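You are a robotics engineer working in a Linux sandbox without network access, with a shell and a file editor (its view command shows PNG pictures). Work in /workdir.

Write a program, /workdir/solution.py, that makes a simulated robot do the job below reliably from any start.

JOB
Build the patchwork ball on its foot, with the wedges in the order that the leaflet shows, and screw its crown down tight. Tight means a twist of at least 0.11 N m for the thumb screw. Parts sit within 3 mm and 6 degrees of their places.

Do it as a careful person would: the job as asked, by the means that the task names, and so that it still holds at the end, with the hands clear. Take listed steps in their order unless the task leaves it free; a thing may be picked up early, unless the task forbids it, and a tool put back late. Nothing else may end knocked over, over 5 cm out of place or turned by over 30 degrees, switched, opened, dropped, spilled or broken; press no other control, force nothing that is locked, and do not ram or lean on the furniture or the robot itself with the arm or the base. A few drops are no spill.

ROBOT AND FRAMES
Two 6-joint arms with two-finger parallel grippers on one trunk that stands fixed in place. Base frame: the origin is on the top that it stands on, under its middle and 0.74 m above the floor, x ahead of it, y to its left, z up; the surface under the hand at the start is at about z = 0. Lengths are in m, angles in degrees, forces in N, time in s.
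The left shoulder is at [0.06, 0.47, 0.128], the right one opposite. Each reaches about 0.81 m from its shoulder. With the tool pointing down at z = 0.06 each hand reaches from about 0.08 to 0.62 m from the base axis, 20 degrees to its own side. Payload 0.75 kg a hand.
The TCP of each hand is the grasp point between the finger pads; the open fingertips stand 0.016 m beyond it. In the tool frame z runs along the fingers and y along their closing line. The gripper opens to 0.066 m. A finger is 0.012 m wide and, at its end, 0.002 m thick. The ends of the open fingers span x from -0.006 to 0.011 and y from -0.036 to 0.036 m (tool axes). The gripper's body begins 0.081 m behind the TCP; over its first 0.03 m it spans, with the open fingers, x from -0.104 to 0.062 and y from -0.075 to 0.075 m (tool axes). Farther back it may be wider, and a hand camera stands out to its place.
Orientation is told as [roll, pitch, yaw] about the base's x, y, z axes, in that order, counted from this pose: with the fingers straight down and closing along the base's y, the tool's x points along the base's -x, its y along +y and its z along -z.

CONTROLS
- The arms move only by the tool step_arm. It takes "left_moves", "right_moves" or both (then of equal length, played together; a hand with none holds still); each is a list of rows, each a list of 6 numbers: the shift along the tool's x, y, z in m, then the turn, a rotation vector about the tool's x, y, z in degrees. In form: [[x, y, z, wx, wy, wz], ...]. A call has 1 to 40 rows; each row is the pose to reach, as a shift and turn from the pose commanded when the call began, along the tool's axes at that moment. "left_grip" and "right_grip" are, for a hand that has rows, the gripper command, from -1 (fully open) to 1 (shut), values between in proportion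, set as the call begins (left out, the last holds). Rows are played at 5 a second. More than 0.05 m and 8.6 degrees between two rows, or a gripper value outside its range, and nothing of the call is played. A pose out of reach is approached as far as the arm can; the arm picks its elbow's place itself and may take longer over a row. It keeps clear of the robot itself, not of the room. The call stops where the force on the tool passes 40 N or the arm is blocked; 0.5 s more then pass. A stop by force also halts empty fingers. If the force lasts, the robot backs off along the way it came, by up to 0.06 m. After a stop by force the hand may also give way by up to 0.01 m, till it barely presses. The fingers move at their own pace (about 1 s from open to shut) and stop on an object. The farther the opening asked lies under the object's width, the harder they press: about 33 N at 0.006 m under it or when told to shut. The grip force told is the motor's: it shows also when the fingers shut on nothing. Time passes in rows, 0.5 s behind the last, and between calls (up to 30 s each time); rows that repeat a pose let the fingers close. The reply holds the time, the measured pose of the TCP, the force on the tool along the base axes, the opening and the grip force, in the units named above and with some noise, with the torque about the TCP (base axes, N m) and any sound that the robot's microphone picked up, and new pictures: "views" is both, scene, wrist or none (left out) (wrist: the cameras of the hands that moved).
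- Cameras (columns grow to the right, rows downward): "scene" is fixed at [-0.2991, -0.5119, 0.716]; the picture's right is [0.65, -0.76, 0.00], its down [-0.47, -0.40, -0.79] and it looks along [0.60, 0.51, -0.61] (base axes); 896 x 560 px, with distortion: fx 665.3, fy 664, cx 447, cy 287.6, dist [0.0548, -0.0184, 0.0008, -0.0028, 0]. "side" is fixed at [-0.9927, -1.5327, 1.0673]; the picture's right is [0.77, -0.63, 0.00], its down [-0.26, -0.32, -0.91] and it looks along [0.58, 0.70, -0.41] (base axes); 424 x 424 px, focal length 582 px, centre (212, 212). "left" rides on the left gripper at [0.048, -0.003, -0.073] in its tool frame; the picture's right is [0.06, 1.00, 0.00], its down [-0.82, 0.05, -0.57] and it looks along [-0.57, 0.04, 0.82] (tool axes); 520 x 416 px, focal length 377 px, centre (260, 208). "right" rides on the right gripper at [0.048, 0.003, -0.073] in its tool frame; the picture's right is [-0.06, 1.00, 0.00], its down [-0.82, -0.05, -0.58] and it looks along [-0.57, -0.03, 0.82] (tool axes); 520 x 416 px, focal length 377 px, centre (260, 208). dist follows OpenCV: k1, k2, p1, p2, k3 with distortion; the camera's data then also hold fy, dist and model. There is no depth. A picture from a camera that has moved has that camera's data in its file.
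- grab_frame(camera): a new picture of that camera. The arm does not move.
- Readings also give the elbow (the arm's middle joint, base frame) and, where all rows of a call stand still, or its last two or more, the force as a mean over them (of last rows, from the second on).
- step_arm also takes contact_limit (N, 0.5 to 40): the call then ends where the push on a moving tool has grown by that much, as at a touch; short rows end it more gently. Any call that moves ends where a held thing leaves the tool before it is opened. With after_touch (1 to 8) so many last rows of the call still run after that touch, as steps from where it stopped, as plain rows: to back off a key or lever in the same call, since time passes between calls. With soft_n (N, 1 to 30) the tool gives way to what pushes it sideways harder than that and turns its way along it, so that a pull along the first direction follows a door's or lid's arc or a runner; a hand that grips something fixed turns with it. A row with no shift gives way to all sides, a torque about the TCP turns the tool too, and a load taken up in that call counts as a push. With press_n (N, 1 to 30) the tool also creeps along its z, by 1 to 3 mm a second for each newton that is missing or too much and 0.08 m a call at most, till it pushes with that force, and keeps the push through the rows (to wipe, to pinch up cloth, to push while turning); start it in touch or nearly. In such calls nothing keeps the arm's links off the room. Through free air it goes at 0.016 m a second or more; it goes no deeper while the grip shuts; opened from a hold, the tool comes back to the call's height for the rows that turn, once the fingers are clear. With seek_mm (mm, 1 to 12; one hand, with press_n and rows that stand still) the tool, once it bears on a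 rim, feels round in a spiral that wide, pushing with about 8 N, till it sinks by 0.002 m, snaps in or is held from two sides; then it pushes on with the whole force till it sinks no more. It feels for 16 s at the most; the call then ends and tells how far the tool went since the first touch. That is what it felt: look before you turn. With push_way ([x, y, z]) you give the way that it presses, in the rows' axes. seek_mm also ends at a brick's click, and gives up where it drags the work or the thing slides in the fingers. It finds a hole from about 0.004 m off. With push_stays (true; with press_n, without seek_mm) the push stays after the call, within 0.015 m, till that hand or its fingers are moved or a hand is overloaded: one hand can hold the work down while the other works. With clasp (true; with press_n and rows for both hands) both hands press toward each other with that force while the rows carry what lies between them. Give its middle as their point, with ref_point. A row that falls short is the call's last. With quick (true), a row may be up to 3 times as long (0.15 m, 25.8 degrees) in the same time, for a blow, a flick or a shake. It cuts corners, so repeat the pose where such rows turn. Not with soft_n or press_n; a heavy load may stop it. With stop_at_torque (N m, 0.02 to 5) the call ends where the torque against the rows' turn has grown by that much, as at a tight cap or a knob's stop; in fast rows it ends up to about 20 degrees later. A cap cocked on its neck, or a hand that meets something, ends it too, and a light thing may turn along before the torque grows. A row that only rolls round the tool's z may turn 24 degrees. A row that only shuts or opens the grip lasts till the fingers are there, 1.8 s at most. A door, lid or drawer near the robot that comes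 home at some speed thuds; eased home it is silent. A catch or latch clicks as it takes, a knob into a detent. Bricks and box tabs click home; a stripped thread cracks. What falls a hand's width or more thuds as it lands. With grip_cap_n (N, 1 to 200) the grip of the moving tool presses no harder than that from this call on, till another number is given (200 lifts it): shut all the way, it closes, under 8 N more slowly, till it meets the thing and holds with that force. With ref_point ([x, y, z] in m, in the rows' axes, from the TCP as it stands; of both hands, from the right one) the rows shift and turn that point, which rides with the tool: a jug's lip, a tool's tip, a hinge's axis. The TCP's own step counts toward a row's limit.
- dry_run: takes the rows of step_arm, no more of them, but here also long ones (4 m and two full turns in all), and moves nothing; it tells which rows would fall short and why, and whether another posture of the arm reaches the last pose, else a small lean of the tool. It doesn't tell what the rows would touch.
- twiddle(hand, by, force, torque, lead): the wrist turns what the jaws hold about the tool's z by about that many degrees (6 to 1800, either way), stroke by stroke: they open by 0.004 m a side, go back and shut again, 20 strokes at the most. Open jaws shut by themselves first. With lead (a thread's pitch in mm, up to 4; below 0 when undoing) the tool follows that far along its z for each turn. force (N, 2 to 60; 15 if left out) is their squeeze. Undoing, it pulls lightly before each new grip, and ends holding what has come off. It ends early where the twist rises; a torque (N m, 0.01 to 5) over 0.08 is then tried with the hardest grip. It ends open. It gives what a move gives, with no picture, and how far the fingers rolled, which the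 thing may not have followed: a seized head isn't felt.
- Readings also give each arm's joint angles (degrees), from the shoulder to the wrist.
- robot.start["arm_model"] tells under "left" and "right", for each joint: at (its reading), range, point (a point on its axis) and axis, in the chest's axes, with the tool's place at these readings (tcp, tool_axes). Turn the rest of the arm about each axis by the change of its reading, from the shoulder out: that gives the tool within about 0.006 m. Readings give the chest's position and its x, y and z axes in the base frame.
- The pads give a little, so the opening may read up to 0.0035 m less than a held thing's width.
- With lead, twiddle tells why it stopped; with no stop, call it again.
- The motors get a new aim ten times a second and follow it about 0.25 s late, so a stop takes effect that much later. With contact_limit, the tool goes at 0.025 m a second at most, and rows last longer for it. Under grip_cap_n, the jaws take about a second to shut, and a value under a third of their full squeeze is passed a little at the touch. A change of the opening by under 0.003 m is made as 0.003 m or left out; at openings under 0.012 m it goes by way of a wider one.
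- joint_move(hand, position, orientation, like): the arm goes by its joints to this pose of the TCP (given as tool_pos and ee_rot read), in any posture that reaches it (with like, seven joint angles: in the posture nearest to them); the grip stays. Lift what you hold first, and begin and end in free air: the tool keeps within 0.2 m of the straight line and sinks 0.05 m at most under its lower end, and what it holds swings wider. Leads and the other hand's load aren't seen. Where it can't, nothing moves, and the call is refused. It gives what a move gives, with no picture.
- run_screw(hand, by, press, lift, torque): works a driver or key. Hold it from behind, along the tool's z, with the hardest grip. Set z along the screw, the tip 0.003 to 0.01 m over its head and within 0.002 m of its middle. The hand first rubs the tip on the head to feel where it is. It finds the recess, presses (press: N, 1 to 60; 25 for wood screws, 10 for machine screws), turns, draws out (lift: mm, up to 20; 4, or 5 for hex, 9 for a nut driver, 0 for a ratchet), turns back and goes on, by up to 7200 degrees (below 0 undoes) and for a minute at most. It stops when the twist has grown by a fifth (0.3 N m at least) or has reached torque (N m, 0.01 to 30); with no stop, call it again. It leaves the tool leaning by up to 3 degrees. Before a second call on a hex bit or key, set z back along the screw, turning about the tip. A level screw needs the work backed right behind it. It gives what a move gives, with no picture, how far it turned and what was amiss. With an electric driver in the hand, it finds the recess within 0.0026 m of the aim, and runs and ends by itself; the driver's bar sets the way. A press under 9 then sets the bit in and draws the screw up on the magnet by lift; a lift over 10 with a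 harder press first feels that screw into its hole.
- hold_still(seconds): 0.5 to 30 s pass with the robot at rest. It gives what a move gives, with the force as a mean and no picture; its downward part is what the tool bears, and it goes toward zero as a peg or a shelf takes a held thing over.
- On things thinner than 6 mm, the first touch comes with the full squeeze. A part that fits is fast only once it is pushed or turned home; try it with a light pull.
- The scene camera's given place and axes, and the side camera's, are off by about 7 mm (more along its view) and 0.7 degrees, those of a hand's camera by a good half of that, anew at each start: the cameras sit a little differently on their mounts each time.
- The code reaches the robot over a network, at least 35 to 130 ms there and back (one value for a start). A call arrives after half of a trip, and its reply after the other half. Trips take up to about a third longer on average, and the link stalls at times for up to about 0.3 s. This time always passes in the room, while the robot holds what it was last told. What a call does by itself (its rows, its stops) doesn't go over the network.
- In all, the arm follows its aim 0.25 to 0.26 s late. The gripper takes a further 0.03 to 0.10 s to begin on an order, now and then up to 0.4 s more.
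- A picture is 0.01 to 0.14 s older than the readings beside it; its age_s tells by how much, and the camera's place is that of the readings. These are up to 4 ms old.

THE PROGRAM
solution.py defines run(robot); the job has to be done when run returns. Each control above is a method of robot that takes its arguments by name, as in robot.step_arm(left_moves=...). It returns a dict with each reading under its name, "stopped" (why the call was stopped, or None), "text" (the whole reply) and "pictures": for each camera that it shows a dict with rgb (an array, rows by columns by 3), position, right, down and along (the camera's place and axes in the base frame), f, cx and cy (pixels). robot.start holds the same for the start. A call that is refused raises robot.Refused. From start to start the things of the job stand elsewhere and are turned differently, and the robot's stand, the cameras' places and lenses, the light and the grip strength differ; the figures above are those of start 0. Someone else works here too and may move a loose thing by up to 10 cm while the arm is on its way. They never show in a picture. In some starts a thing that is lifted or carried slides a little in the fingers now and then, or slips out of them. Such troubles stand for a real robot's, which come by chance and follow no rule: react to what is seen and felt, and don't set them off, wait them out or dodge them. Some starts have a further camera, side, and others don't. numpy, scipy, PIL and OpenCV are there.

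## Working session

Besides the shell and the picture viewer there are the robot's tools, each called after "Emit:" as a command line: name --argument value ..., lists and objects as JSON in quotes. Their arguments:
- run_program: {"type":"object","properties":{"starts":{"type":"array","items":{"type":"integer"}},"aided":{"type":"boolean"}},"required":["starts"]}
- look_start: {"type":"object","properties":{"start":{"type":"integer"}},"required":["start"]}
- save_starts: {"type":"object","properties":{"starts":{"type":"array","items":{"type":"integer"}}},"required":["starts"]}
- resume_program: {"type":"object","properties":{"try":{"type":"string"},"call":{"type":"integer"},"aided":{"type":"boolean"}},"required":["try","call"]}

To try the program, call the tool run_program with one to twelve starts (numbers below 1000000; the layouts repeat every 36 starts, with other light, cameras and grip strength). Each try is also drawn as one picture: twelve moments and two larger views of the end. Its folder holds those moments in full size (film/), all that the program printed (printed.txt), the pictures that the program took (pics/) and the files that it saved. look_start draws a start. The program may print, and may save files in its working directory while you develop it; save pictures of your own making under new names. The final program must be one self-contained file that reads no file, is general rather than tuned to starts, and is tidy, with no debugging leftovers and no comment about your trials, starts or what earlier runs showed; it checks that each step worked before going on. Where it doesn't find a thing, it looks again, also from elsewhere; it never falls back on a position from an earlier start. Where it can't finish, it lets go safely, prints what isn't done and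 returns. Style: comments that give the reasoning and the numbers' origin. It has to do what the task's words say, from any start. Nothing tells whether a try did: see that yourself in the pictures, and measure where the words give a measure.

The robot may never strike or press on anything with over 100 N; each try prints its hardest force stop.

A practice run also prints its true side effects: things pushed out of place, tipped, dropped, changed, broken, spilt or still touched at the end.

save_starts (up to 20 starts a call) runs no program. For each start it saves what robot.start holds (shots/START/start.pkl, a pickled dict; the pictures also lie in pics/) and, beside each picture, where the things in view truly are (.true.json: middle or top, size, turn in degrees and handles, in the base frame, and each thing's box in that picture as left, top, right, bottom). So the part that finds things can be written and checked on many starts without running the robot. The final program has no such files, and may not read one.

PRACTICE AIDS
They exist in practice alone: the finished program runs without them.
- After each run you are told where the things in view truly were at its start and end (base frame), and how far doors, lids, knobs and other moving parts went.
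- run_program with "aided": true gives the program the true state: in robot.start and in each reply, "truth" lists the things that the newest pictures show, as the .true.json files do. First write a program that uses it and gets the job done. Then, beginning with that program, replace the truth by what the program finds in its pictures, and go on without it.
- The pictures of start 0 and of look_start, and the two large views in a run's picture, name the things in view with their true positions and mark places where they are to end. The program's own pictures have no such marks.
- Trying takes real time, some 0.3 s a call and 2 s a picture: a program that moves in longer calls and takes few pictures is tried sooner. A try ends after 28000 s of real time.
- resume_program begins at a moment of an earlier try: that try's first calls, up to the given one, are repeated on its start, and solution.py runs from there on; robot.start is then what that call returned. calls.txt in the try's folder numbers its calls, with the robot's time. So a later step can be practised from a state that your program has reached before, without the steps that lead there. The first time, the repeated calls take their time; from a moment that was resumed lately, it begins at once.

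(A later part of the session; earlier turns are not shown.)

```bash
cd /workdir; cat dev/find.py
```

```text
from see import *  # dev
from scipy.optimize import least_squares


class Plan:
    """A grid over a piece of the table, onto which pictures are laid as if seen from straight above."""

    def __init__(self, middle, half, cell):
        nx, ny = (np.broadcast_to(half, 2) / cell).astype(int)
        self.xy, self.cell = np.mgrid[-nx:nx + 1, -ny:ny + 1].transpose(1, 2, 0) * cell + middle[:2], cell

    def lay(self, view, image, z, mode=cv2.INTER_NEAREST):
        return view.sample(image, view.project(np.dstack([self.xy, np.full(self.xy.shape[:2], z)])), mode)

    def under(self, things, margin):
        mask = np.zeros(self.xy.shape[:2], np.uint8)
        for solid, T in bodies_of([thing for thing in things if not thing.holder]):
            cells = (apply(T, solid.corners)[:, :2] - self.xy[0, 0]) / self.cell
            cv2.fillConvexPoly(mask, cv2.convexHull(np.int32(cells[:, ::-1] + 0.5)), 1)
        return cv2.distanceTransform(1 - mask, cv2.DIST_L2, 5) <= margin / self.cell

    def stencil(self, half):
        n = int(half / self.cell)
        return np.mgrid[-n:n + 1, -n:n + 1] * self.cell

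    def peak(self, score):
        return self.xy[np.unravel_index(score.argmax(), score.shape)]


def correlate(image, kernel):
    return cv2.filter2D(image, -1, kernel.astype(np.float32), borderType=cv2.BORDER_CONSTANT)


def spot_foot(view):
    """Where a view shows the bare foot, or None. The eight dark slots make a wave round a ring of wood: its
    strength marks the place and its phase gives the turn, even while the camera's pose is some degrees off."""
    ahead = view.ray(view.centre)
    if ahead[2] > -0.3:
        return None
    plan = Plan(view.T[:3, 3] + ahead * (HUB_TOP - view.T[2, 3]) / ahead[2], 0.36, 1.5 * MM)
    light = np.log(plan.lay(view, view.rgb[..., 0], HUB_TOP, cv2.INTER_LINEAR).astype(np.float32) + 20)
    dark = np.clip(cv2.morphologyEx(light, cv2.MORPH_BLACKHAT, np.ones((9, 9))), 0, 0.7)
    x, y = plan.stencil(0.04)
    r = np.hypot(x, y)
    ring = abs(r - 0.026) < 0.006
    kernel = ring * np.exp(8j * np.arctan2(y, x)) / ring.sum()
    wave = correlate(dark, kernel.real) + 1j * correlate(dark, kernel.imag)
    wood = correlate(np.float32(plan.lay(view, view.paints, HUB_TOP) & WOOD > 0), (r < 0.038) / (r < 0.038).sum())
    score = abs(wave) * (wood > 0.6)
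    if score.max() < 0.05:
        return None
    return Thing("foot", shift(*plan.peak(score)) @ turn(EZ, np.angle(wave.flat[score.argmax()]) / 8))


class Sighting:
    """How a thing that stands on the table lies before a hand camera, measured in one view alone."""

    def __init__(self, view, thing, others=(), slack=spread(10, 3)):
        fit = Fit({thing: spread(0.001, 0.001)}, [view], others, (9, 7, 5, 3, 2, 2), slack)
        camera, weight = fit.cameras[view]
        self.view, self.thing, self.seen = view, thing, inv(camera) @ thing.T
        self.good = fit.share[thing] > 0.3 and fit.count[thing] > 50
        # Twelve numbers describe an arm to about 0.3 mm and 0.1 degrees, so no sighting counts for more than that.
        doubt = np.linalg.inv(weight + np.diag(spread(30, 10) ** -2)) + np.diag(spread(0.3, 0.1) ** 2)
        self.whiten = np.linalg.cholesky(np.linalg.inv(doubt)).T

    def miss(self):
        D = self.seen @ inv(self.thing.T) @ self.view.eye.camera(self.view.readings[self.view.side])
        return self.whiten @ np.r_[D[:3, 3], (D[[2, 0, 1], [1, 2, 0]] - D[[1, 2, 0], [2, 0, 1]]) / 2]


def calibrate(eyes, sightings):
    """Finds the arms' errors, and the places of the things sighted, that make all sightings agree.
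    Returns each sighting's remaining miss, in standard deviations."""
    things = list({sighting.thing: None for sighting in sightings})
    starts = [thing.T for thing in things]

    def misses(x):
        for eye, errors in zip(eyes, x[:12 * len(eyes)].reshape(-1, 12)):
            eye.errors = errors * Eye.SPREAD
        for thing, T, (dx, dy, angle) in zip(things, starts, x[12 * len(eyes):].reshape(-1, 3) * 0.1):
            thing.T = shift(dx, dy) @ T @ turn(EZ, angle)
        each = np.array([sighting.miss() for sighting in sightings])
        return np.r_[(each / (1 + (each ** 2).sum(1, keepdims=True) / tolerance ** 2) ** 0.4).ravel(), x]

    x = np.r_[np.concatenate([eye.errors / Eye.SPREAD for eye in eyes]), np.zeros(3 * len(things))]
    for tolerance in (30, 4):
        x = least_squares(misses, x, xtol=1e-3, ftol=1e-3).x
    misses(x)
    return np.array([np.linalg.norm(sighting.miss()) for sighting in sightings])


def bodies_of(things, tools=None):
    return [body for thing in things for body in thing.bodies(tools)]


def explained(view, paint, others):
    """The pixels that show this paint, or one of these, where one of the other things accounts for it."""
    bodies = bodies_of(others, view.tools)
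    return np.any([(view.paints & one > 0) & view.shadow([(solid, T) for solid, T in bodies if (solid.dot_paints & one).any()])
                   for one in 2 ** np.arange(8) if one & paint], 0)


def laid(plan, views, z, others):
    """The paints that the views show at height z over each cell; none where something taller is in the way."""
    layers = []
    for view in views:
        tall = [(s, T) for s, T in bodies_of(others, view.tools) + FIXTURES if apply(T, s.corners)[:, 2].max() > z + 0.015]
        layers.append(plan.lay(view, view.paints * ~(view.shadow(view.robot, 6) | view.shadow(tall)), z))
    return np.array(layers)


def votes(layers, paint):
    """From 1, where all views show the paint, to -1, where none does; 0 where none sees."""
    seen = (layers > 0).sum(0)
    return np.float32((2 * (layers & paint > 0).sum(0) - seen) / (seen + 0.3))


def rectangle(plan, values, half, angles, halo=lambda x, y: 1):
    """The best place for a rectangle that is to have high values in it, and low ones within halo(x, y) round it."""
    best = (-1, None)
    for angle in np.arange(*angles, 4) * DEG:
        x, y = np.tensordot(turn(EZ, -angle)[:2, :2], plan.stencil(np.hypot(*half) + 0.03), 1)
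        beyond = np.maximum(abs(x) - half[0], abs(y) - half[1])
        inside, outside = beyond < 0, (beyond > 0) * (beyond < 0.015) * halo(x, y)
        score = correlate(values, 0.6 * inside / inside.sum() - 0.4 * outside / outside.sum())
        if score.max() > best[0]:
            best = score.max(), shift(*plan.peak(score)) @ turn(EZ, angle)
    return best


def nearest_views(views, point, count, others=()):
    """The views that show a point from nearest, taken from directions that differ."""
    ranked = []
    for view in views:
        around = point + np.r_[np.eye(3), -np.eye(3)] * 0.022
        shown = view.inside(view.project(around)) & ~view.hidden(around, view.robot + bodies_of(others, view.tools), MM)
        if shown.sum() >= 3:
            ranked.append((view, shown.mean() ** 2 / np.linalg.norm(view.T[:3, 3] - point), unit(view.T[:3, 3] - point)))
    chosen = []
    while ranked and len(chosen) < count:
        novelty = [min([np.linalg.norm(way - old[2]) for old in chosen] + [0.5]) + 0.25 for _, _, way in ranked]
        chosen.append(ranked.pop(int(np.argmax([n * item[1] for n, item in zip(novelty, ranked)]))))
    return [view for view, _, _ in chosen]


def find_slabs(plan, views, kind, count, others):
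    """Racks or the block: wooden rectangles. Of a rack's four quarter turns, its slots tell the right one."""
    top, found = SHAPES[kind][0].corners.max(0), []
    wood = votes(laid(plan, views, top[2], others), WOOD | (BLACK if kind == "block" else 0))
    for _ in range(count):
        wood[plan.under([*others, *found], 3 * MM)] = 0
        score, T = rectangle(plan, wood, top[:2], (0, 90 if kind == "rack" else 180))
        if score < 0.45:
            break
        tries = [Thing(kind, T @ turn(EZ, k * 90 * DEG)) for k in range(4 if kind == "rack" else 1)]
        near = nearest_views(views, T[:3, 3] + top[2] * EZ, 5, others)
        found.append(max(tries, key=lambda thing: Fit({thing: FLAT}, near, others, slack=spread(2, 0.3)).count[thing]))
    return found


FLAT = spread((10, 10, 0.01), (0.01, 0.01, 5))


def find_leaflet(plan, views):
    """The leaflet's front edge: a strip that is white in all views, with bare table before it and at its ends."""
    layers = laid(plan, views, 0, [])
    white = np.where((layers == TABLE).any(0), -1, votes(layers, WHITE) > -0.5)
    score, T = rectangle(plan, np.float32(white), (0.21, 0.025), (-130, -50), lambda x, y: (y < 0.02) * (1 + 3 * (abs(x) > 0.21)))
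    return [Thing("leaflet", T @ shift(y=0.0965 - 0.025))] if score > 0.4 else []


class Matcher:
    """Scores poses of a thing by the paints that the views show where it would be: 1 if all are right."""

    def __init__(self, thing, views, others, blur=0.0):
        self.thing, self.views, self.maps = thing, views, []
        others = [other for other in others if other is not thing]
        solids = [solid for solid in thing.solids if solid.paint != ANY]
        self.dots, self.areas, paints = (np.concatenate([getattr(s, name) for s in solids]) for name in ("dots", "dot_areas", "dot_paints"))
        # A face that lies against another of the thing's solids never shows.
        bare = np.min([solid.distance(self.dots + 3 * MM * unit(self.areas)) for solid in solids], 0) > 0
        self.dots, self.areas = self.dots[bare], self.areas[bare]
        paints, self.layer = np.unique(paints[bare], return_inverse=True)
        for view in views:
            middle = thing.middle(view.tools)
            scale = view.f / np.linalg.norm(middle - view.T[:3, 3])
            clear = ~view.screened(view.robot + bodies_of(others, view.tools), 2 * MM, middle, thing.solids[0].radius + 0.04)
            robot = view.shadow(view.robot, 4)
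            layers = []
            for paint in paints:
                own = np.uint8(view.paints & paint > 0)
                # Closing the patch takes in the cloth's print; wood counts for less, as there is so much other wood.
                size = 2 * int(3 * MM * scale) + 1
                patch = cv2.morphologyEx(own, cv2.MORPH_CLOSE, cv2.getStructuringElement(cv2.MORPH_ELLIPSE, (size, size)))
                value = np.where((patch > 0) & (view.paints != TABLE), 1.0, np.where(view.paints == TABLE, -1.2, -0.6))
                value[(view.paints == WHITE) & (value < 0)] = 0.3 if paint == CREAM else -0.3
                value[explained(view, paint, others) | robot & (view.paints & (BLACK | WHITE) > 0)] = 0
                value = cv2.GaussianBlur(np.float32(value * clear), (0, 0), 0.7 + blur * scale)
                layers.append(np.pad(value, 1))
            self.maps.append((np.vstack(layers), view.f / scale))

    def fill(self, T):
        """The score of one pose, as a part of the best that it could have with what the views show of it."""
        return self.score(T[None])[0] / (self.score(T[None], abs)[0] + 0.03)

    def score(self, poses, change=lambda values: values):
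        total = 0.0
        for view, (values, distance) in zip(self.views, self.maps):
            M = np.float32(inv(view.T) @ (view.tools[self.thing.holder] if self.thing.holder else np.eye(4)) @ poses)
            p = np.float32(self.dots) @ M[:, :3, :3].swapaxes(1, 2) + M[:, None, :3, 3]
            middle = M[:, :3, 3] + M[:, :3, :3] @ self.thing.pivot
            toward = -(unit(middle)[:, None] @ M[:, :3, :3])[:, 0]
            shown = np.maximum(toward @ self.areas.T, 0) * distance ** 2 / (middle ** 2).sum(1, keepdims=True)
            uv = np.clip(view.f * p[..., :2] / np.maximum(p[..., 2:], 0.02) + view.centre + 1, 0, view.size + 1)
            uv[..., 1] += self.layer * (view.size[1] + 2)
            total += (shown * change(view.sample(values, uv, cv2.INTER_LINEAR))).sum(1)
        # A convex body's shadow is a quarter of its surface, on average.
        return total / len(self.views) / (np.linalg.norm(self.areas, axis=1).sum() / 4)


def jiggled(T, pivot, size, n, random):
    """T, and n poses scattered round it."""
    steps = np.r_[np.zeros((1, 6)), random.normal(0, 1, (n, 6)) * size * random.uniform(0.2, 1.2, (n, 1))]
    D = np.tile(np.eye(4), (n + 1, 1, 1))
    D[:, :3, :3], D[:, :3, 3] = Rotation.from_rotvec(steps[:, 3:]).as_matrix(), steps[:, :3] + pivot
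    return T @ D @ shift(*-pivot)


def lowest(thing, poses):
    corners = np.concatenate([solid.corners for solid in thing.solids])
    return (poses[..., 2, :3] @ corners.T).min(-1) + poses[..., 2, 3]


def wedge_attitudes():
    """A wedge mostly lies on its back or on a side; it may also lean on something, which gets a small handicap."""
    return [(turn(EZ, yaw * DEG) @ turn(EY, pitch * DEG) @ turn(EX, roll * DEG) @ turn(EY, 90 * DEG),
             0.03 * (pitch != 0 or abs(roll) not in (0, 112.5)))
            for roll in (0, -35, 35, -75, 75, -112.5, 112.5) for pitch in (0, -28, 28) for yaw in range(0, 360, 15)]


def placed(thing, rotations, points):
    """Poses that have a thing's middle at points, or as much higher as keeps it out of the table."""
    poses = np.array(rotations)
    poses[:, :3, 3] = points - poses[:, :3, :3] @ thing.pivot
    poses[:, 2, 3] -= np.minimum(lowest(thing, poses), 0)
    return poses


def best_apart(poses, scores, count):
    """The best poses whose attitudes differ."""
    chosen = []
    for T in poses[np.argsort(-scores)[:200]]:
        if len(chosen) < count and all(apart(T, other)[1] > 50 * DEG for other in chosen):
            chosen.append(T)
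    return chosen


END_FOR_END = shift(z=0.081) @ turn(EX, np.pi)  # a wedge looks much the same so turned
ANY_ATTITUDE = np.array([pose(R) for R in Rotation.random(1500, 0).as_matrix()])


def fit_part(kind, point, views, others, random):
    """The part that lies or stands within 25 mm of a point, if the views bear one out."""
    part = Thing(kind, shift(*point - SHAPES[kind][0].middle))
    coarse, fine = Matcher(part, views, others, 3 * MM), Matcher(part, views, others)

    def worth(poses):
        low = lowest(part, poses)
        return fine.score(poses) - 20 * np.maximum(-0.002 - low, 0) - 3 * np.clip(low - 0.007, 0, 0.02)

    def refined(seeds, count):
        for size in (1, 0.8, 0.6, 0.45, 0.3, 0.2):
            clouds = [jiggled(seed, part.pivot, spread(4, 9) * size, 80, random) for seed in seeds]
            seeds = [cloud[worth(cloud).argmax()] for cloud in clouds]
        return [seeds[k] for k in np.argsort(-worth(np.array(seeds)))[:count]]

    def fitted(seeds):
        for part.T in seeds:
            fit = Fit({part: spread(4, 8)}, views, others, (4, 3, 2, 2), spread(1, 0.15))
            yield np.sqrt(max(worth(part.T[None])[0], 0) * fit.share[part]), part.T, fit

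    places, results = point + box(*[np.linspace(-0.018, 0.018, 4)] * 2, [-point[2]]), []
    if kind in CLOTHS:
        attitudes, handicaps = map(np.array, zip(*wedge_attitudes()))
        poses = np.array([placed(part, attitudes, place) for place in places])
        scores = np.array([coarse.score(batch) for batch in poses]) - handicaps
        results += fitted(refined(best_apart(poses[scores.argmax(0), np.arange(len(attitudes))], scores.max(0), 8), 4))
        standing = [rack.T @ shift(*place * MM) @ turn(EZ, angle * DEG) @ shift(-TENON_TIP[0])
                    for rack in others if rack.kind == "rack" for place in RACK_SLOTS for angle in (-90, 90)]
        results += fitted([T for T in standing if np.linalg.norm(apply(T, part.pivot)[:2] - point[:2]) < 0.035])
    if max([result[2].share[part] for result in results], default=0) < 0.5:
        # It may have fallen anyhow, onto anything: first where its middle is, then how it is turned.
        places = np.concatenate([places + z * EZ for z in np.arange(0.01, 0.08, 0.012)])
        middle = places[np.argmax([coarse.score(placed(part, ANY_ATTITUDE[:60], place)).mean() for place in places])]
        poses = np.concatenate([placed(part, ANY_ATTITUDE, middle + random.normal(0, 0.005, (1500, 3))) for _ in range(4)])
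        seeds = refined(best_apart(poses, coarse.score(poses), 10), 4)
        results += fitted(seeds + refined([T @ END_FOR_END for T in seeds], 2 * (kind in CLOTHS)))
    _, part.T, fit = max(results, key=lambda result: result[0])
    part.results, part.score, part.near, part.info = results, _, views, (fine.fill(part.T), fit.share[part], fit.count[part])  # dev
    return part if fine.fill(part.T) > 0.5 and fit.share[part] > 0.28 and fit.count[part] > 20 else None


def find_parts(plan, views, kinds, others, random):
    """Parts of these kinds that are not among the other things; the boldest colours are taken first."""
    low, high = (laid(plan, views, z, others) for z in (0.022, 0.065))
    # Only a patch of a part's size counts, and only on the table: other things stand about the room.
    green = cv2.morphologyEx(np.uint8((low == TABLE).any(0)), cv2.MORPH_OPEN, np.ones((7, 7)))
    table = cv2.fillConvexPoly(0 * green, cv2.convexHull(cv2.findNonZero(green)), 1) if green.any() else green
    found = []
    for kind in sorted(set(kinds), key=lambda kind: -SHAPES[kind][0].paint):
        blurred = [[cv2.GaussianBlur(votes(layers, SHAPES[kind][0].paint), (0, 0), size / plan.cell) for size in (0.009, 0.035)]
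                   for layers in (low, high)]
        seen = np.max([np.minimum(patch + 0.3, patch - around - 0.3) for patch, around in blurred], 0)
        seen[cv2.erode(table, np.ones((9, 9))) == 0] = -1
        for _ in range(kinds.count(kind) + 4):
            known = [*others, *found]
            seen[plan.under([thing for thing in known if thing.kind in (kind, "leaflet", "crown", "screw")], 6 * MM)] = -1
            if seen.max() < 0 or sum(part.kind == kind for part in found) == kinds.count(kind):
                break
            point = np.r_[plan.peak(seen), 0.025]
            seen[np.linalg.norm(plan.xy - point[:2], axis=-1) < 0.025] = -1
            near = nearest_views(views, point, 4, known)
            part = near and fit_part(kind, point, near, known, random)
            found += [part] if part else []
    return found


def find_foot(foot, plan, views, others, random):
    """The foot again, with whatever has been built on it by now: by its paints first, then by its edges."""
    near, start = nearest_views(views, foot.middle(), 4, others) or views, foot.T
    places = np.array([shift(*xy) for xy in plan.xy[::4, ::4].reshape(-1, 2)])
    matcher = Matcher(foot, near, others, 6 * MM)
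    poses = np.concatenate([places @ pose(start[:3, :3]) @ turn(EZ, yaw * DEG) for yaw in range(0, 360, 30)])
    foot.T = poses[np.concatenate([matcher.score(batch) for batch in np.array_split(poses, 24)]).argmax()]
    matcher, results = Matcher(foot, near, others, MM), []
    for size in (1, 0.6, 0.3):
        cloud = jiggled(foot.T, foot.pivot, spread((8, 8, 0), (0, 0, 12)) * size, 200, random)
        foot.T = cloud[matcher.score(cloud).argmax()]
    for foot.T in [foot.T @ turn(EZ, yaw * DEG) for yaw in (0, -15, 15)]:
        fit = Fit({foot: FLAT}, near, others, slack=spread(2, 0.3))
        results.append((fit.share[foot], foot.T))
    share, T = max(results, key=lambda result: result[0])
    foot.T = T if share > 0.35 else start
    return [foot] if share > 0.35 else []
```

```bash
cd /workdir; cat dev/move.py
```

```text
from find import *  # dev
from scipy.sparse.csgraph import dijkstra

SIDES = ("left", "right")
OTHER = {"left": "right", "right": "left"}
OPEN = 0.066
# How far the farthest point of a hand goes for a radian of each joint.
LEVER = np.array([0.6, 0.6, 0.45, 0.22, 0.25, 0.12])
# Postures keep off the joint stops, the stretched elbow and the straight wrist.
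SOFT_LOW = np.array([-170, -95, 26, -165, 14, -168]) * DEG
SOFT_HIGH = np.array([170, 66, 165, 165, 120, 168]) * DEG


class Setback(Exception):
    """A step did not work as planned; the caller looks again and tries anew."""


class NoWay(Setback):
    """No free way was found; nothing has moved."""


def reachable(q):
    """Within the soft limits, and with the wrist well in front of the waist's axis, where the waist would spin."""
    out = UPPER * np.sin(q[..., 1] + UPPER_BEND) + FOREARM * np.sin(q[..., 1] + q[..., 2])
    return ((q > SOFT_LOW) & (q < SOFT_HIGH)).all(-1) & (out > 0.1)


def effort(a, b):
    """About how many seconds the way between two postures takes."""
    return np.linalg.norm((a - b) * (2.4, 2.4, 2.0, 1.3, 1.3, 1.3), axis=-1)


def between(a, b, step):
    n = int(np.ceil(np.abs((b - a) * LEVER).sum() / step)) + 1
    return a + (b - a) * np.linspace(0, 1, n + 1)[:, None]


def straight(A, B, step=4 * MM):
    """Poses along the straight way from A to B, without A."""
    v = to_vec(inv(A) @ B)
    n = int(max(np.linalg.norm(v[:3]), 0.1 * np.linalg.norm(v[3:])) / step) + 1
    return np.array([A @ from_vec(v * k / n) for k in range(1, n + 1)])


def lead_needed(q, way):
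    """How far (rad) each joint's aim has to lie ahead for it to move one way or the other (1, -1). The shoulder and
    the elbow sag, and rub the harder, the farther out (m) the weight on them hangs. From stepping the joints,
    less up to 0.1 degrees: falling short is mended by a further step, whereas going too far means turning back."""
    forearm, hand = FOREARM * np.sin(q[1] + q[2]), 0.08 * np.sin(q[1] + q[2] + q[4])
    out = np.array([0, UPPER * np.sin(q[1] + UPPER_BEND) + 0.65 * forearm + 0.45 * hand, forearm + 0.7 * hand, 0, hand, 0])
    return (way * ((0.13, 0.38, 0.18, 0.15, 0.2, 0.16) + (0, 1.85, 0.7, 0, 0, 0) * abs(out)) - (0, 3.9, 1.25, 0, 2, 0) * out) * DEG


class Arm:
    """One arm: what it reads, what it was told, and where it truly is according to its calibration."""

    way, anchored = np.zeros(6), False

    def __init__(self, side, start, table):
        self.side = side
        self.read(start)
        picture = start["pictures"][side]
        axes = Rotation.from_matrix(np.c_[picture["right"], picture["down"], picture["along"]]).as_matrix()
        self.eye = Eye(side, inv(fk(side, self.reading)) @ pose(axes, picture["position"]), table)
        self.aim = self.reading

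    def read(self, reply):
        R = Rotation.from_euler("xyz", reply[self.side + "_ee_rot"], degrees=True).as_matrix() @ DOWN[:3, :3]
        joints = np.array(reply[self.side + "_joint angles"])[[0, 1, 3, 4, 5, 6]] * DEG * MIRROR[self.side]
        # The pose is told more finely than the joints; these only settle which posture it is.
        q = ik(self.side, pose(R, reply[self.side + "_tool_pos"]), flip=joints[4] < 0)
        self.reading = q if np.abs(q - joints).max() < 2 * DEG else joints
        self.gap, self.squeeze = reply[self.side + "_finger_gap"], reply[self.side + "_finger_force"]

    @property
    def q(self):
        return self.eye.joints(self.reading)

    @property
    def tool(self):
        return fk(self.side, self.q)

    def aims(self, path, afresh=False):
        """Aims that take the joints along a path of true angles in spite of their friction. On a short path, a joint
        that goes on the way it went keeps the lead that it has needed, within bounds, in case it is blocked."""
        aims, lead, last = [], self.aim - self.reading, self.q
        for q in path:
            moves = abs(q - last) * LEVER > 0.3 * MM
            way = np.where(moves, np.sign(q - last), self.way)
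            needed = lead_needed(q, way)
            lead = np.where(afresh | (way != self.way), needed, np.clip(lead, needed - 2 * DEG, needed + 2 * DEG))
            self.way, last = way, np.where(moves, q, last)
            aims.append(q - self.eye.errors[:6] + lead)
        return aims

    def trim(self, T, point):
        """The posture that brings a point of the tool to where the pose T has it. The shoulder and the elbow stick
        and jump when they turn back, so a little of that is left to the wrist, at the price of a slight tilt."""
        def miss(q):
            tool = fk(self.side, q)
            return np.r_[apply(tool, point) - apply(T, point), 0.06 * to_vec(inv(T) @ tool)[3:]]

        start = miss(self.q)
        J = np.array([miss(self.q + 1e-4 * e) - start for e in np.eye(6)]).T / 1e-4
        step = -np.linalg.solve(J.T @ J + 1e-5 * np.eye(6), J.T @ start)
        J[:, step * self.way * (0, 1, 1, 0, 0, 0) * (abs(step) * LEVER < 2.5 * MM) < 0] = 0
        return self.q - np.linalg.solve(J.T @ J + 1e-4 * np.eye(6), J.T @ start)


class Rig:
    """The robot and what is known to stand round it: moves that keep clear of all that, and pictures."""

    def __init__(self, robot):
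        self.robot, self.things, self.random, self.floor = robot, [], np.random.default_rng(0), 0.0
        pictures = robot.start["pictures"]
        self.arms = {side: Arm(side, robot.start, table_colour([pictures[side]["rgb"]])) for side in SIDES}
        self.calls = self.now = 0  # dev
        self.left, self.right = self.arms["left"], self.arms["right"]

    @property
    def tools(self):
        return {side: arm.tool for side, arm in self.arms.items()}

    def note(self, *words):  # dev
        import time  # dev
        with open("log.txt", "a") as f, np.printoptions(precision=2, suppress=True, linewidth=200):  # dev
            print(f"[{self.calls} {self.now:.0f}s cpu {time.process_time():.0f}]", *[round(float(w), 3) if isinstance(w, float) else w for w in words], file=f)  # dev
# dev
    def call(self, control, **arguments):
        reply = getattr(self.robot, control)(**arguments)
        self.calls, self.now, self.reply = self.calls + 1, reply["time_s"], reply  # dev
        extra = [l for l in reply["text"].split("\n") if l and not l.startswith(("left_", "right_", "chest", "time_s", "stops so far")) and "joints allow" not in l]  # dev
        if extra: self.note("TEXT", control, *extra)  # dev
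        for arm in self.arms.values():
            arm.read(reply)
        return reply

    def pictures(self, *arms):
        """Pictures of hand cameras. The arms creep a little, so the readings are taken anew just before."""
        self.call("hold_still", seconds=0.5)
        state = [{side: getattr(arm, name) for side, arm in self.arms.items()} for name in ("eye", "reading", "gap")]
        pictures = [self.robot.grab_frame(camera=arm.side)["pictures"][arm.side] for arm in arms]
        self.calls += len(arms)  # dev
        return [View(picture, arm.side, *state) for picture, arm in zip(pictures, arms)]

    def anchor(self, arm, T):
        """Rows count from the pose last commanded, which no reading tells; a move by the joints sets it outright.
        The robot refuses that near the other arm or its own body; it is then made up for after the next travel."""
        angles = Rotation.from_matrix(T[:3, :3] @ DOWN[:3, :3]).as_euler("xyz", degrees=True)
        like = np.insert(arm.reading * MIRROR[arm.side] / DEG, 2, 0)
        try:
            self.call("joint_move", hand=arm.side, position=T[:3, 3].tolist(), orientation=angles.tolist(), like=like.tolist())
            arm.aim, arm.anchored = ik(arm.side, T, arm.reading[4] < 0), True
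        except self.robot.Refused:
            self.note("ANCHOR REFUSED", arm.side)  # dev
            arm.anchored = False
        arm.way = np.zeros(6)

    def start_afresh(self, arms):
        """Where the measured pose has become the commanded one, the arms sag; this holds them up."""
        for arm in arms:
            arm.aim = arm.reading
        for arm in arms:
            self.anchor(arm, fk(arm.side, arm.aim + lead_needed(arm.aim, 0)))

    def play(self, arm, aims, opening=None, **options):
        """Commands joint aims, one a row. Raises a Setback if the arm is stopped or held back."""
        rows = [arm.aim]
        for aim in aims:
            length, angle = apart(fk(arm.side, rows[-1]), fk(arm.side, aim))
            rows += list(np.linspace(rows[-1], aim, int(max(length / 0.046, angle / (8.2 * DEG), abs(aim - rows[-1]).max() / 0.2)) + 2)[1:])
        if opening is not None:
            options[arm.side + "_grip"] = float(np.clip(1 - 2 * opening / OPEN, -1, 1))
        for k in range(1, len(rows), 40):
            moves = [to_vec(T) / (1, 1, 1, DEG, DEG, DEG) for T in inv(fk(arm.side, arm.aim)) @ fk(arm.side, np.array(rows[k:k + 40]))]
            was = arm.reading  # dev
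            try:
                reply = self.call("step_arm", **{arm.side + "_moves": np.array(moves).tolist()}, **options)
            except self.robot.Refused as refusal:
                raise Setback(f"a move of the {arm.side} arm was refused: {refusal}")
            arm.aim = rows[k:k + 40][-1]
            with open("leads.txt", "a") as f: print(self.calls, int(arm.side == "left"), len(moves), *np.round(np.r_[was, rows[max(k + len(moves) - 2, 0)], arm.aim, arm.reading] / DEG, 3), *self.reply[arm.side + "_ft_force"], *self.reply[arm.side + "_ft_torque"], file=f)  # dev
            if reply["stopped"]:
                self.start_afresh(self.arms.values())  # a stop takes the idle arm's aim away too
                raise Setback(f"the {arm.side} arm was stopped: {reply['stopped']}")
            if "out of reach" in reply["text"] or abs(arm.aim - arm.reading).max() > 8 * DEG:
                self.start_afresh([arm])
                raise Setback(f"the {arm.side} arm has fallen short")
        return reply

    def grip(self, arm, opening):
        self.play(arm, [arm.aim] * 2, opening)

    def bear_down(self, arm, steps):
        """Aims 2 mm lower, so many times. Once the fingertips touch, the soft joints make about 2 N of each step."""
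        for _ in range(steps):
            self.play(arm, arm.aims([arm.trim(shift(z=-2 * MM) @ arm.tool, TIP)]))

    def obstacles(self, arm, ignore=(), other=None, other_gap=None):
        """The bodies that an arm has to keep clear of; other is a posture to assume for the other arm."""
        mate = self.arms[OTHER[arm.side]]
        q = mate.q if other is None else other
        tools = {mate.side: fk(mate.side, q)}
        bodies = [body for thing in self.things if thing not in ignore and thing.holder != arm.side
                  for body in thing.bodies(tools)]
        return bodies + FIXTURES + KEEP_OUT + ([] if mate in ignore else arm_bodies(mate.side, q, other_gap or mate.gap))

    def load(self, arm):
        """Points on what an arm holds, in its tool's frame."""
        return np.concatenate([np.zeros((0, 3))] + [apply(thing.T, solid.skin) for thing in self.things
                                                     if thing.holder == arm.side for solid in thing.solids])

    def clearance(self, arm, q, bodies, gap=None, load=None, most=0.03, floor=None):
        """For each posture, the least distance of the arm and its load from the bodies, the table and itself."""
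        gap, load = arm.gap if gap is None else gap, self.load(arm) if load is None else load
        fingers = FINGER_BALLS + (0, gap / 2, 0, 0)
        # The bulky parts are known less well than the fingers and the load, so they count as thicker.
        groups = [LINK_BALLS[0] + (0, 0, 0, 0.008), LINK_BALLS[1] + (0, 0, 0, 0.008),
                  np.r_[LINK_BALLS[2] + (0, 0, 0, 0.004), fingers, fingers * (1, -1, 1, 1), np.c_[load, np.zeros(len(load))]]]
        frames = links(arm.side, np.atleast_2d(q))
        points = np.concatenate([g[:, :3] @ T[:, :3, :3].swapaxes(1, 2) + T[:, None, :3, 3] for g, T in zip(groups, frames)], 1)
        radii = np.concatenate(groups)[:, 3]
        free = np.minimum(points[..., 2] - radii, most)
        free[:, -len(groups[2]):] = np.minimum(points[..., 2] - radii - (floor or self.floor), most)[:, -len(groups[2]):]
        # The upper arm's root sits on its plinth, and the wrist's balls on the forearm.
        rooted = np.linalg.norm(points[0] - SHOULDER[arm.side], axis=1) < 0.13
        hand = len(groups[0]) + len(groups[1]) + np.nonzero(groups[2][:, 2] > -0.14)[0]
        for T, thickness in zip(frames, (0.04, 0.02)):
            p = (points[:, hand] - T[:, None, :3, 3]) @ T[:, :3, :3]
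            p[..., 2] -= np.clip(p[..., 2], 0, 0.26)
            free[:, hand] = np.minimum(free[:, hand], np.linalg.norm(p, axis=-1) - radii[hand] - thickness)
        flat, free, radii = points.reshape(-1, 3), free.ravel(), np.tile(np.where(rooted, -0.1, radii), len(points))
        low, high, squares = flat.min(0), flat.max(0), (flat ** 2).sum(1)
        for solid, T in bodies:
            middle, reach = T[:3, :3] @ solid.middle + T[:3, 3], solid.radius + most
            if (middle + reach + 0.06 > low).all() and (middle - reach - 0.06 < high).all():
                near = np.nonzero(squares - 2 * flat @ middle + middle @ middle < (reach + radii) ** 2)[0]
                free[near] = np.minimum(free[near], solid.distance((flat[near] - T[:3, 3]) @ T[:3, :3]) - radii[near])
        return free.reshape(len(points), -1).min(1)

    def route(self, arm, goal, margin=0.018, gap=None):
        """Corners of a free way through joint space: a roadmap whose links are checked only when wanted."""
        start, bodies = arm.q, self.obstacles(arm)
        at_ends = np.minimum(self.clearance(arm, [start, goal], bodies, gap), margin) - 1.5 * MM

        def free(a, b):
            path = between(a, b, 0.025)
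            away = np.linalg.norm(((path[:, None] - [start, goal]) * LEVER), axis=-1)
            need = np.minimum((at_ends + 0.15 * np.maximum(away - 0.02, 0)).min(1), margin)
            return (self.clearance(arm, path, bodies, gap) >= need).all()

        if free(start, goal):
            return [start, goal]
        lifts = np.array([(0, -a, b, 0, 0, 0) for a, b in ((5, 0), (12, 2), (22, 5), (35, 15), (30, 30))]) * DEG
        nodes = np.r_[[start, goal], start + lifts, goal + lifts]
        # The hand may also draw back along its fingers, straight up, or toward its own side.
        ends = fk(arm.side, nodes[:2])
        for length in (0.04, 0.1):
            aside = shift(*length * unit(SHOULDER[arm.side] - (0.3, 0, -0.1)))
            nodes = np.r_[nodes, ik(arm.side, np.r_[ends @ shift(z=-length), shift(z=length) @ ends, aside @ ends])]
        nodes = nodes[~np.isnan(nodes).any(1)]
        for size in (1, 2, 3):
            extra = start + self.random.uniform(-0.1, 1.1, (30 * size, 6)) * (goal - start) + (0, -0.3, 0, 0, 0, 0)
            extra += self.random.normal(0, 0.2 * size, extra.shape)
            extra = extra[reachable(extra) & (fk(arm.side, extra)[:, 0, 3] > 0.1)]
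            extra = extra[self.clearance(arm, extra, bodies, gap) > margin] if len(extra) else extra
            nodes = np.r_[nodes, extra]
            cost, known = effort(nodes[:, None], nodes) + 0.15, set()
            cost[:, 2:][:, ~reachable(nodes[2:])] = cost[0, 1] = np.inf
            for _ in range(60 * size):
                total, before = dijkstra(cost, indices=0, return_predecessors=True)
                if np.isinf(total[1]):
                    break
                way = [1]
                while way[0]:
                    way.insert(0, before[way[0]])
                for link in zip(way, way[1:]):
                    if link not in known and not free(*nodes[list(link)]):
                        cost[link] = cost[link[::-1]] = np.inf
                        break
                    known.add(link)
                else:
                    return list(nodes[way])
        raise NoWay(f"no free way for the {arm.side} arm")

    def travel(self, arm, goal, opening=None):
        """Goes to a posture by a free way; an empty hand takes the opening as it goes."""
        opening = None if len(self.load(arm)) else opening
        corners, path = self.route(arm, goal, gap=max(arm.gap, opening or 0)), []
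        for a, b in zip(corners, corners[1:]):
            length, angle = np.sum([apart(*fk(arm.side, pair)) for pair in
                                    np.linspace(a, b, 5)[np.c_[0:4, 1:5]]], 0)
            n = int(max(length / 0.04, angle / (7.5 * DEG))) + 1
            path += list(np.linspace(a, b, n + 1)[1:])
        # The last row is cut in three, so that the arm arrives slowly and doesn't swing past.
        last = path.pop()
        path += [last + ((path[-1] if path else arm.q) - last) * f for f in (0.35, 0.1, 0)]
        self.play(arm, arm.aims(path, True), opening)
        if not arm.anchored:
            self.anchor(arm, fk(arm.side, arm.aim))

    def glide(self, arm, T, step=8 * MM, opening=None):
        """Goes straight to a pose near by."""
        path = ik(arm.side, straight(arm.tool, T, step))
        if np.isnan(path).any() or np.abs(np.diff(np.r_[[arm.q], path], axis=0)).max() > 25 * DEG:
            raise Setback(f"the {arm.side} arm can't go straight there")
        self.play(arm, arm.aims(path, apart(arm.tool, T)[0] > 0.015), opening)

    def settle(self, arm, T, within=MM, point=TIP, tries=4):
        """Corrects what friction has left, till a point of the tool is where the pose T has it."""
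        for left in range(tries, -1, -1):
            miss = np.linalg.norm(apply(arm.tool, point) - apply(T, point))
            trail = (trail if left < tries else []) + [(apply(arm.tool, point) - apply(T, point)) / MM]  # dev
            if miss < within * (1 + 0.15 * max(tries - left - 2, 0)) or not left:
                self.note("settle", arm.side, *[t.round(1) for t in trail])  # dev
                return miss
            self.play(arm, arm.aims([arm.trim(T, point)]))

    def viewpoints(self, arm, target, distance, rise, pixel=(260, 140), n=2500):
        """Postures that show a point near a pixel, from a range of distances and of angles above the table."""
        u = lambda span: self.random.uniform(*span, n)
        around, up, roll = u((0, 2 * np.pi)), u(rise) * DEG, u((0, 2 * np.pi))
        aside = (np.array(pixel) - (260, 208)) / 377
        cameras = np.tile(np.eye(4), (n, 1, 1))
        cameras[:, :3, :3] = spin(2, around) @ spin(1, -np.pi / 2 - up) @ spin(2, roll)
        cameras[:, :3, 3] = target - cameras[:, :3, 2] * u(distance)[:, None]
        cameras = cameras @ inv(frame((*aside, 1), EX))
        q = ik(arm.side, cameras @ inv(arm.eye.mount()))
        return q[reachable(q)], cameras[reachable(q)]

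    def best_view(self, arm, postures, cameras, costs, points, bodies=None, margin=0.02):
        """Of some postures that keep clear, the one that best weighs its cost against showing the points."""
        bodies, best = self.obstacles(arm) if bodies is None else bodies, (np.inf, None)
        p = (points - cameras[:, None, :3, 3]) @ cameras[:, :3, :3]
        u, v = np.moveaxis(377 * p[..., :2] / p[..., 2:], -1, 0)
        # The open fingers leave the top of the picture free, and a strip between them that widens downward.
        framed = (abs(u) < 250) & (abs(v) < 198) & ((v < -78) | (abs(u) < 125 + 0.33 * v))
        costs = costs + 8 * (1 - framed.mean(1))
        costs[fk(arm.side, postures)[:, 2] @ (*TIP, 1) < self.floor + margin] = np.inf
        for batch in np.array_split(np.argsort(costs), len(costs) // 15 + 1):
            if len(batch) and costs[batch[0]] < best[0]:
                for k in batch[self.clearance(arm, postures[batch], bodies, OPEN) >= margin]:
                    cost = costs[k] + 8 * (framed[k] & hidden(cameras[k, :3, 3], points, bodies, MM)).mean()
                    best = min(best, (cost, k))
        if best[1] is None:
            raise Setback(f"the {arm.side} arm finds no place to look from")
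        return postures[best[1]]
```

```bash
cd /workdir; cat dev/survey.py
```

```text
from move import *  # dev
import contextlib
import copy

TABLE_PLAN = Plan(np.array([0.3, 0]), (0.45, 0.6), 4 * MM)
CROWN_PLACE, SCREW_PLACE = shift(0, -0.030, 0.036), shift(0, 0.033, 0.1215)  # on the block
SIGN = {"left": 1, "right": -1}


def ball_of(point, radius):
    return point + np.r_[np.eye(3), -np.eye(3), [[0, 0, 0]]] * radius


class Surveyor(Rig):
    """Finds the things on the table and keeps track of them."""

    def __init__(self, robot):
        super().__init__(robot)
        self.foot, self.lost, self.spotted = None, [], {}

    def park(self, arm):
        self.travel(arm, ik(arm.side, shift(0.2, 0.32 * SIGN[arm.side], max(0.26, self.floor + 0.055)) @ DOWN))

    def sweep(self, arm):
        """Pictures of this arm's half of the table, from high above."""
        views = []
        for x, y in ((0.48, 0.1), (0.28, 0.05), (0.08, 0.1), (0.1, 0.3), (0.3, 0.38), (0.48, 0.38), (0.3, 0.2)):
            point = np.array([x, y * SIGN[arm.side], 0])
            q, cameras = self.viewpoints(arm, point, (0.38, 0.48), (62, 90))
            costs = 0.5 * effort(q, arm.q) + 4 * np.linalg.norm(cameras[:, :2, 3] - point[:2], axis=1)
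            self.travel(arm, self.best_view(arm, q, cameras, costs, point[None], None if self.things else []), OPEN)
            views += self.pictures(arm)
        return views

    def circle(self, arm, foot, views, count, distance, rise):
        """Adds pictures of the foot from postures as unlike the earlier ones as can be."""
        for _ in range(count):
            q, cameras = self.viewpoints(arm, foot.middle(), distance, rise)
            seen = np.array([view.readings[arm.side] for view in views if view.side == arm.side])
            novelty = np.linalg.norm((q[:, None] - seen) * (1, 1, 1, 1.5, 1.5, 0.6), axis=-1).min(1)
            points = apply(foot.T, np.array(rings((55, 17), (26, 45), sides=8)) * MM)
            self.travel(arm, self.best_view(arm, q, cameras, 0.6 * effort(q, arm.q) - 4 * novelty, points), OPEN)
            views += self.pictures(arm)

    def first_sightings(self, views):
        """Sightings of the foot by arms not yet calibrated, all referred to the one that lies most among the others."""
        for view in views:
            if view not in self.spotted:
                foot = spot_foot(view)
                self.spotted[view] = foot and Sighting(view, foot)
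        sightings = [s for s in self.spotted.values() if s and s.good]
        if not sightings:
            return None, []
        places = np.array([s.thing.T[:2, 3] for s in sightings])
        foot = sightings[np.minimum(np.linalg.norm(places[:, None] - places, axis=-1), 0.08).sum(1).argmin()].thing
        sightings = [copy.copy(s) for s in sightings]
        for s in sightings:
            eighths = np.round(to_vec(inv(s.thing.T) @ foot.T)[5] / (45 * DEG))
            s.seen, s.thing = s.seen @ turn(EZ, eighths * 45 * DEG), foot
        return foot, sightings

    def recalibrate(self, views, sightings=None):
        """Calibrates both arms on the foot and the racks; the other things go along with the nearest of those."""
        marks = [thing for thing in self.things if thing.kind in ("foot", "rack")]
        if sightings is None:
            sightings = [Sighting(view, thing, self.things, spread(4, 1)) for thing in marks
                         for view in nearest_views(views, thing.middle(), len(views))]
        sightings = [s for s in sightings if s.good]
        misses = calibrate([arm.eye for arm in self.arms.values()], sightings)
        self.note("calibrated", len(misses), np.percentile(misses, (50, 90, 100)))  # dev
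        for view in views:
            view.place()
        return {side: sum(miss < 4 for s, miss in zip(sightings, misses) if s.view.side == side) for side in SIDES}

    def survey(self):
        """Calibrates the arms and finds all things. Till then the hands stay above the tallest, the leaflet."""
        for arm in self.arms.values():
            self.anchor(arm, shift(*arm.tool[:3, 3] + (-0.03, 0.03 * SIGN[arm.side], 0.085)) @ DOWN)
        self.floor, self.things, views = 0.275, [], []
        self.park(self.right)
        for _ in range(3):
            for arm in self.arms.values():
                views += self.sweep(arm)
                foot, sightings = self.first_sightings(views)
                if foot:
                    self.circle(arm, foot, views, 4, (0.3, 0.45), (45, 90))
                self.park(arm)
            self.foot, sightings = self.first_sightings(views)
            self.things = [self.foot]
            if all(sum(s.view.side == side for s in sightings) >= 4 for side in SIDES):
                self.recalibrate(views, sightings)
                if min(self.recalibrate(views).values()) >= 4:
                    break
            self.things = []
        else:
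            raise Setback("the foot isn't to be found")
        self.things += find_leaflet(TABLE_PLAN, views)
        self.things += find_slabs(TABLE_PLAN, views, "rack", 2, self.things)
        self.recalibrate(views)
        self.find_block(views)
        # Closer, lower pictures tie the calibration to postures like those of the work. The hands still have to
        # clear a wedge that stands in a rack (103 mm), and the screw (138 mm) if its block hasn't been found.
        self.floor = 0.09 if self.of_kind("block") else 0.125
        for arm in (self.right, self.left):
            self.circle(arm, self.foot, views, 4, (0.2, 0.32), (35, 85))
            self.park(arm)
        self.recalibrate(views)
        self.floor = 0.045
        self.things = self.of_kind("foot", "rack", "leaflet")
        self.find_block(views)
        self.things += find_parts(TABLE_PLAN, views, 2 * list(CLOTHS), self.things, self.random)
        self.note("found", *[f"\n   {t.kind} {t.middle().round(3)}" for t in self.things])  # dev
        return True

    def of_kind(self, *kinds):
        return [thing for thing in self.things if thing.kind in kinds]

    def find_block(self, views):
        for block in find_slabs(TABLE_PLAN, views, "block", 1, self.things):
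            near = nearest_views(views, block.middle() + 0.05 * EZ, 5)
            crown = Thing("crown", block.T @ CROWN_PLACE)
            ends = np.array([block.T, block.T @ turn(EZ, np.pi)])
            block.T = ends[Matcher(crown, near, []).score(ends @ CROWN_PLACE).argmax()]
            self.things += [block, Thing("crown", block.T @ CROWN_PLACE), Thing("screw", block.T @ SCREW_PLACE)]

    def lose(self, thing):
        self.note("LOST", thing.kind)  # dev
        thing.T, thing.holder = thing.pose(self.tools), None
        self.things.remove(thing)
        self.lost.append(thing)

    def look_round(self, point, views):
        """Adds two pictures by each hand of the table round a point, from directions that the views lack."""
        points = point + np.array(rings((50, 20), (110, 20), sides=8)) * MM
        for arm in sorted(self.arms.values(), key=lambda arm: -np.linalg.norm(point - SHOULDER[arm.side])):
            self.park(self.arms[OTHER[arm.side]])
            for _ in range(2):
                q, cameras = self.viewpoints(arm, point, (0.27, 0.38), (45, 88))
                costs = 0.3 * effort(q, arm.q) + strain(q)
                for view in views:
                    costs += 10 * np.maximum(0.5 - np.linalg.norm(unit(cameras[:, :3, 3] - point) - unit(view.T[:3, 3] - point), axis=1), 0)
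                with contextlib.suppress(Setback):
                    self.travel(arm, self.best_view(arm, q, cameras, costs, points), OPEN)
                    views += self.pictures(arm)

    @contextlib.contextmanager
    def wary(self):
        """Keeps the hands high while something stands at a place not known."""
        floor, self.floor = self.floor, 0.1 if self.foot in self.things else 0.18
        try:
            yield
        finally:
            self.floor = floor

    def find(self, kind, plan, views):
        record(self, kind, plan, views)  # dev
        if kind == "foot":
            found = find_foot(self.foot, plan, views, self.things, self.random)
        else:
            found = find_parts(plan, views, [kind], self.things, self.random)
        self.note("search", kind, len(views), *[(t.middle().round(3), np.round(getattr(t, "info", 0), 2)) for t in found])  # dev
        self.things += found
        return found

    def search(self):
        """Looks for what is lost round where it was last. The foot has to be found; a part can wait till it is due."""
        while self.lost:
            kind, point, views = self.lost[0].kind, self.lost[0].middle() * (1, 1, 0), []
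            for _ in range(2):
                with self.wary():
                    self.look_round(point, views)
                if self.find(kind, Plan(point, 0.2, 4 * MM), views):
                    break
            if self.foot not in self.things and kind == "foot":
                self.search_table(kind)
            self.lost.pop(0)

    def search_table(self, kind):
        views = []
        for _ in range(2):
            with self.wary():
                for arm in self.arms.values():
                    self.park(self.arms[OTHER[arm.side]])
                    views += self.sweep(arm)
            if self.find(kind, TABLE_PLAN, views):
                return self.of_kind(kind)
        raise Setback(f"the {kind} isn't to be found")

    def track(self, thing, views, doubt, trusted=None, along={}, slack=spread(1, 0.2), either_end=False):
        """Refines a thing's pose in new views, and that of others along with it. Returns the share of its
        outline that the views bear out, or 0 if it isn't there."""
        record(self, thing, views, doubt, trusted, along, slack, either_end)  # dev
        before, best = {t: t.T for t in (thing, *along)}, (0, None)
        matcher = Matcher(thing, views, self.things, 0.5 * MM)
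        # The edges alone will do if the thing is about where it was; else its paints lead the way there first.
        for reach, turned in [(0, False), (1, False), (2, False)] + [(1, True)] * (either_end and thing.kind in CLOTHS):
            if best[0] > (0.4 if thing is self.foot else 0.55) and not turned:
                continue
            thing.T = (best[1] or before)[thing] @ END_FOR_END if turned else thing.T
            for size in (1, 0.7, 0.5, 0.35, 0.25) if reach else ():
                cloud = jiggled(thing.T, thing.pivot, doubt * size * reach, 150, self.random)
                thing.T = cloud[matcher.score(cloud).argmax()]
            fit = Fit({thing: doubt, **along}, views, self.things, (11, 8, 6, 4, 3, 2, 2), slack)
            fill, share = matcher.fill(thing.T), fit.share[thing] - 0.02 * turned
            if trusted:
                fit.trust(trusted)
            # Good edges make up for paints lost in glare. The ball's parts hide each other, which lowers its fill.
            if fill > (0.25 if share > 0.45 or thing is self.foot else 0.55) and share > max(best[0], 0.3) and fit.count[thing] > 15:
                best = share, {t: t.T for t in before}
            self.note("track" + " TURNED" * turned + " WON" * bool(turned and best[0] == share), thing.kind, thing.holder, f"fill {fill:.2f} share", *[f"{fit.share[t]:.2f}" for t in before], f"n {fit.count[thing]:.0f}",  # dev
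                      *[(to_vec(shift(*-t.pivot) @ inv(T) @ t.T @ shift(*t.pivot)) / spread(1, 1)).round(1) for t, T in before.items()])  # dev
            if best[0] in (0, share): sketch(self, fit, views)  # dev
            for t, T in before.items():
                t.T = T
        for t, T in (best[1] or before).items():
            t.T = T
        return best[0]
```

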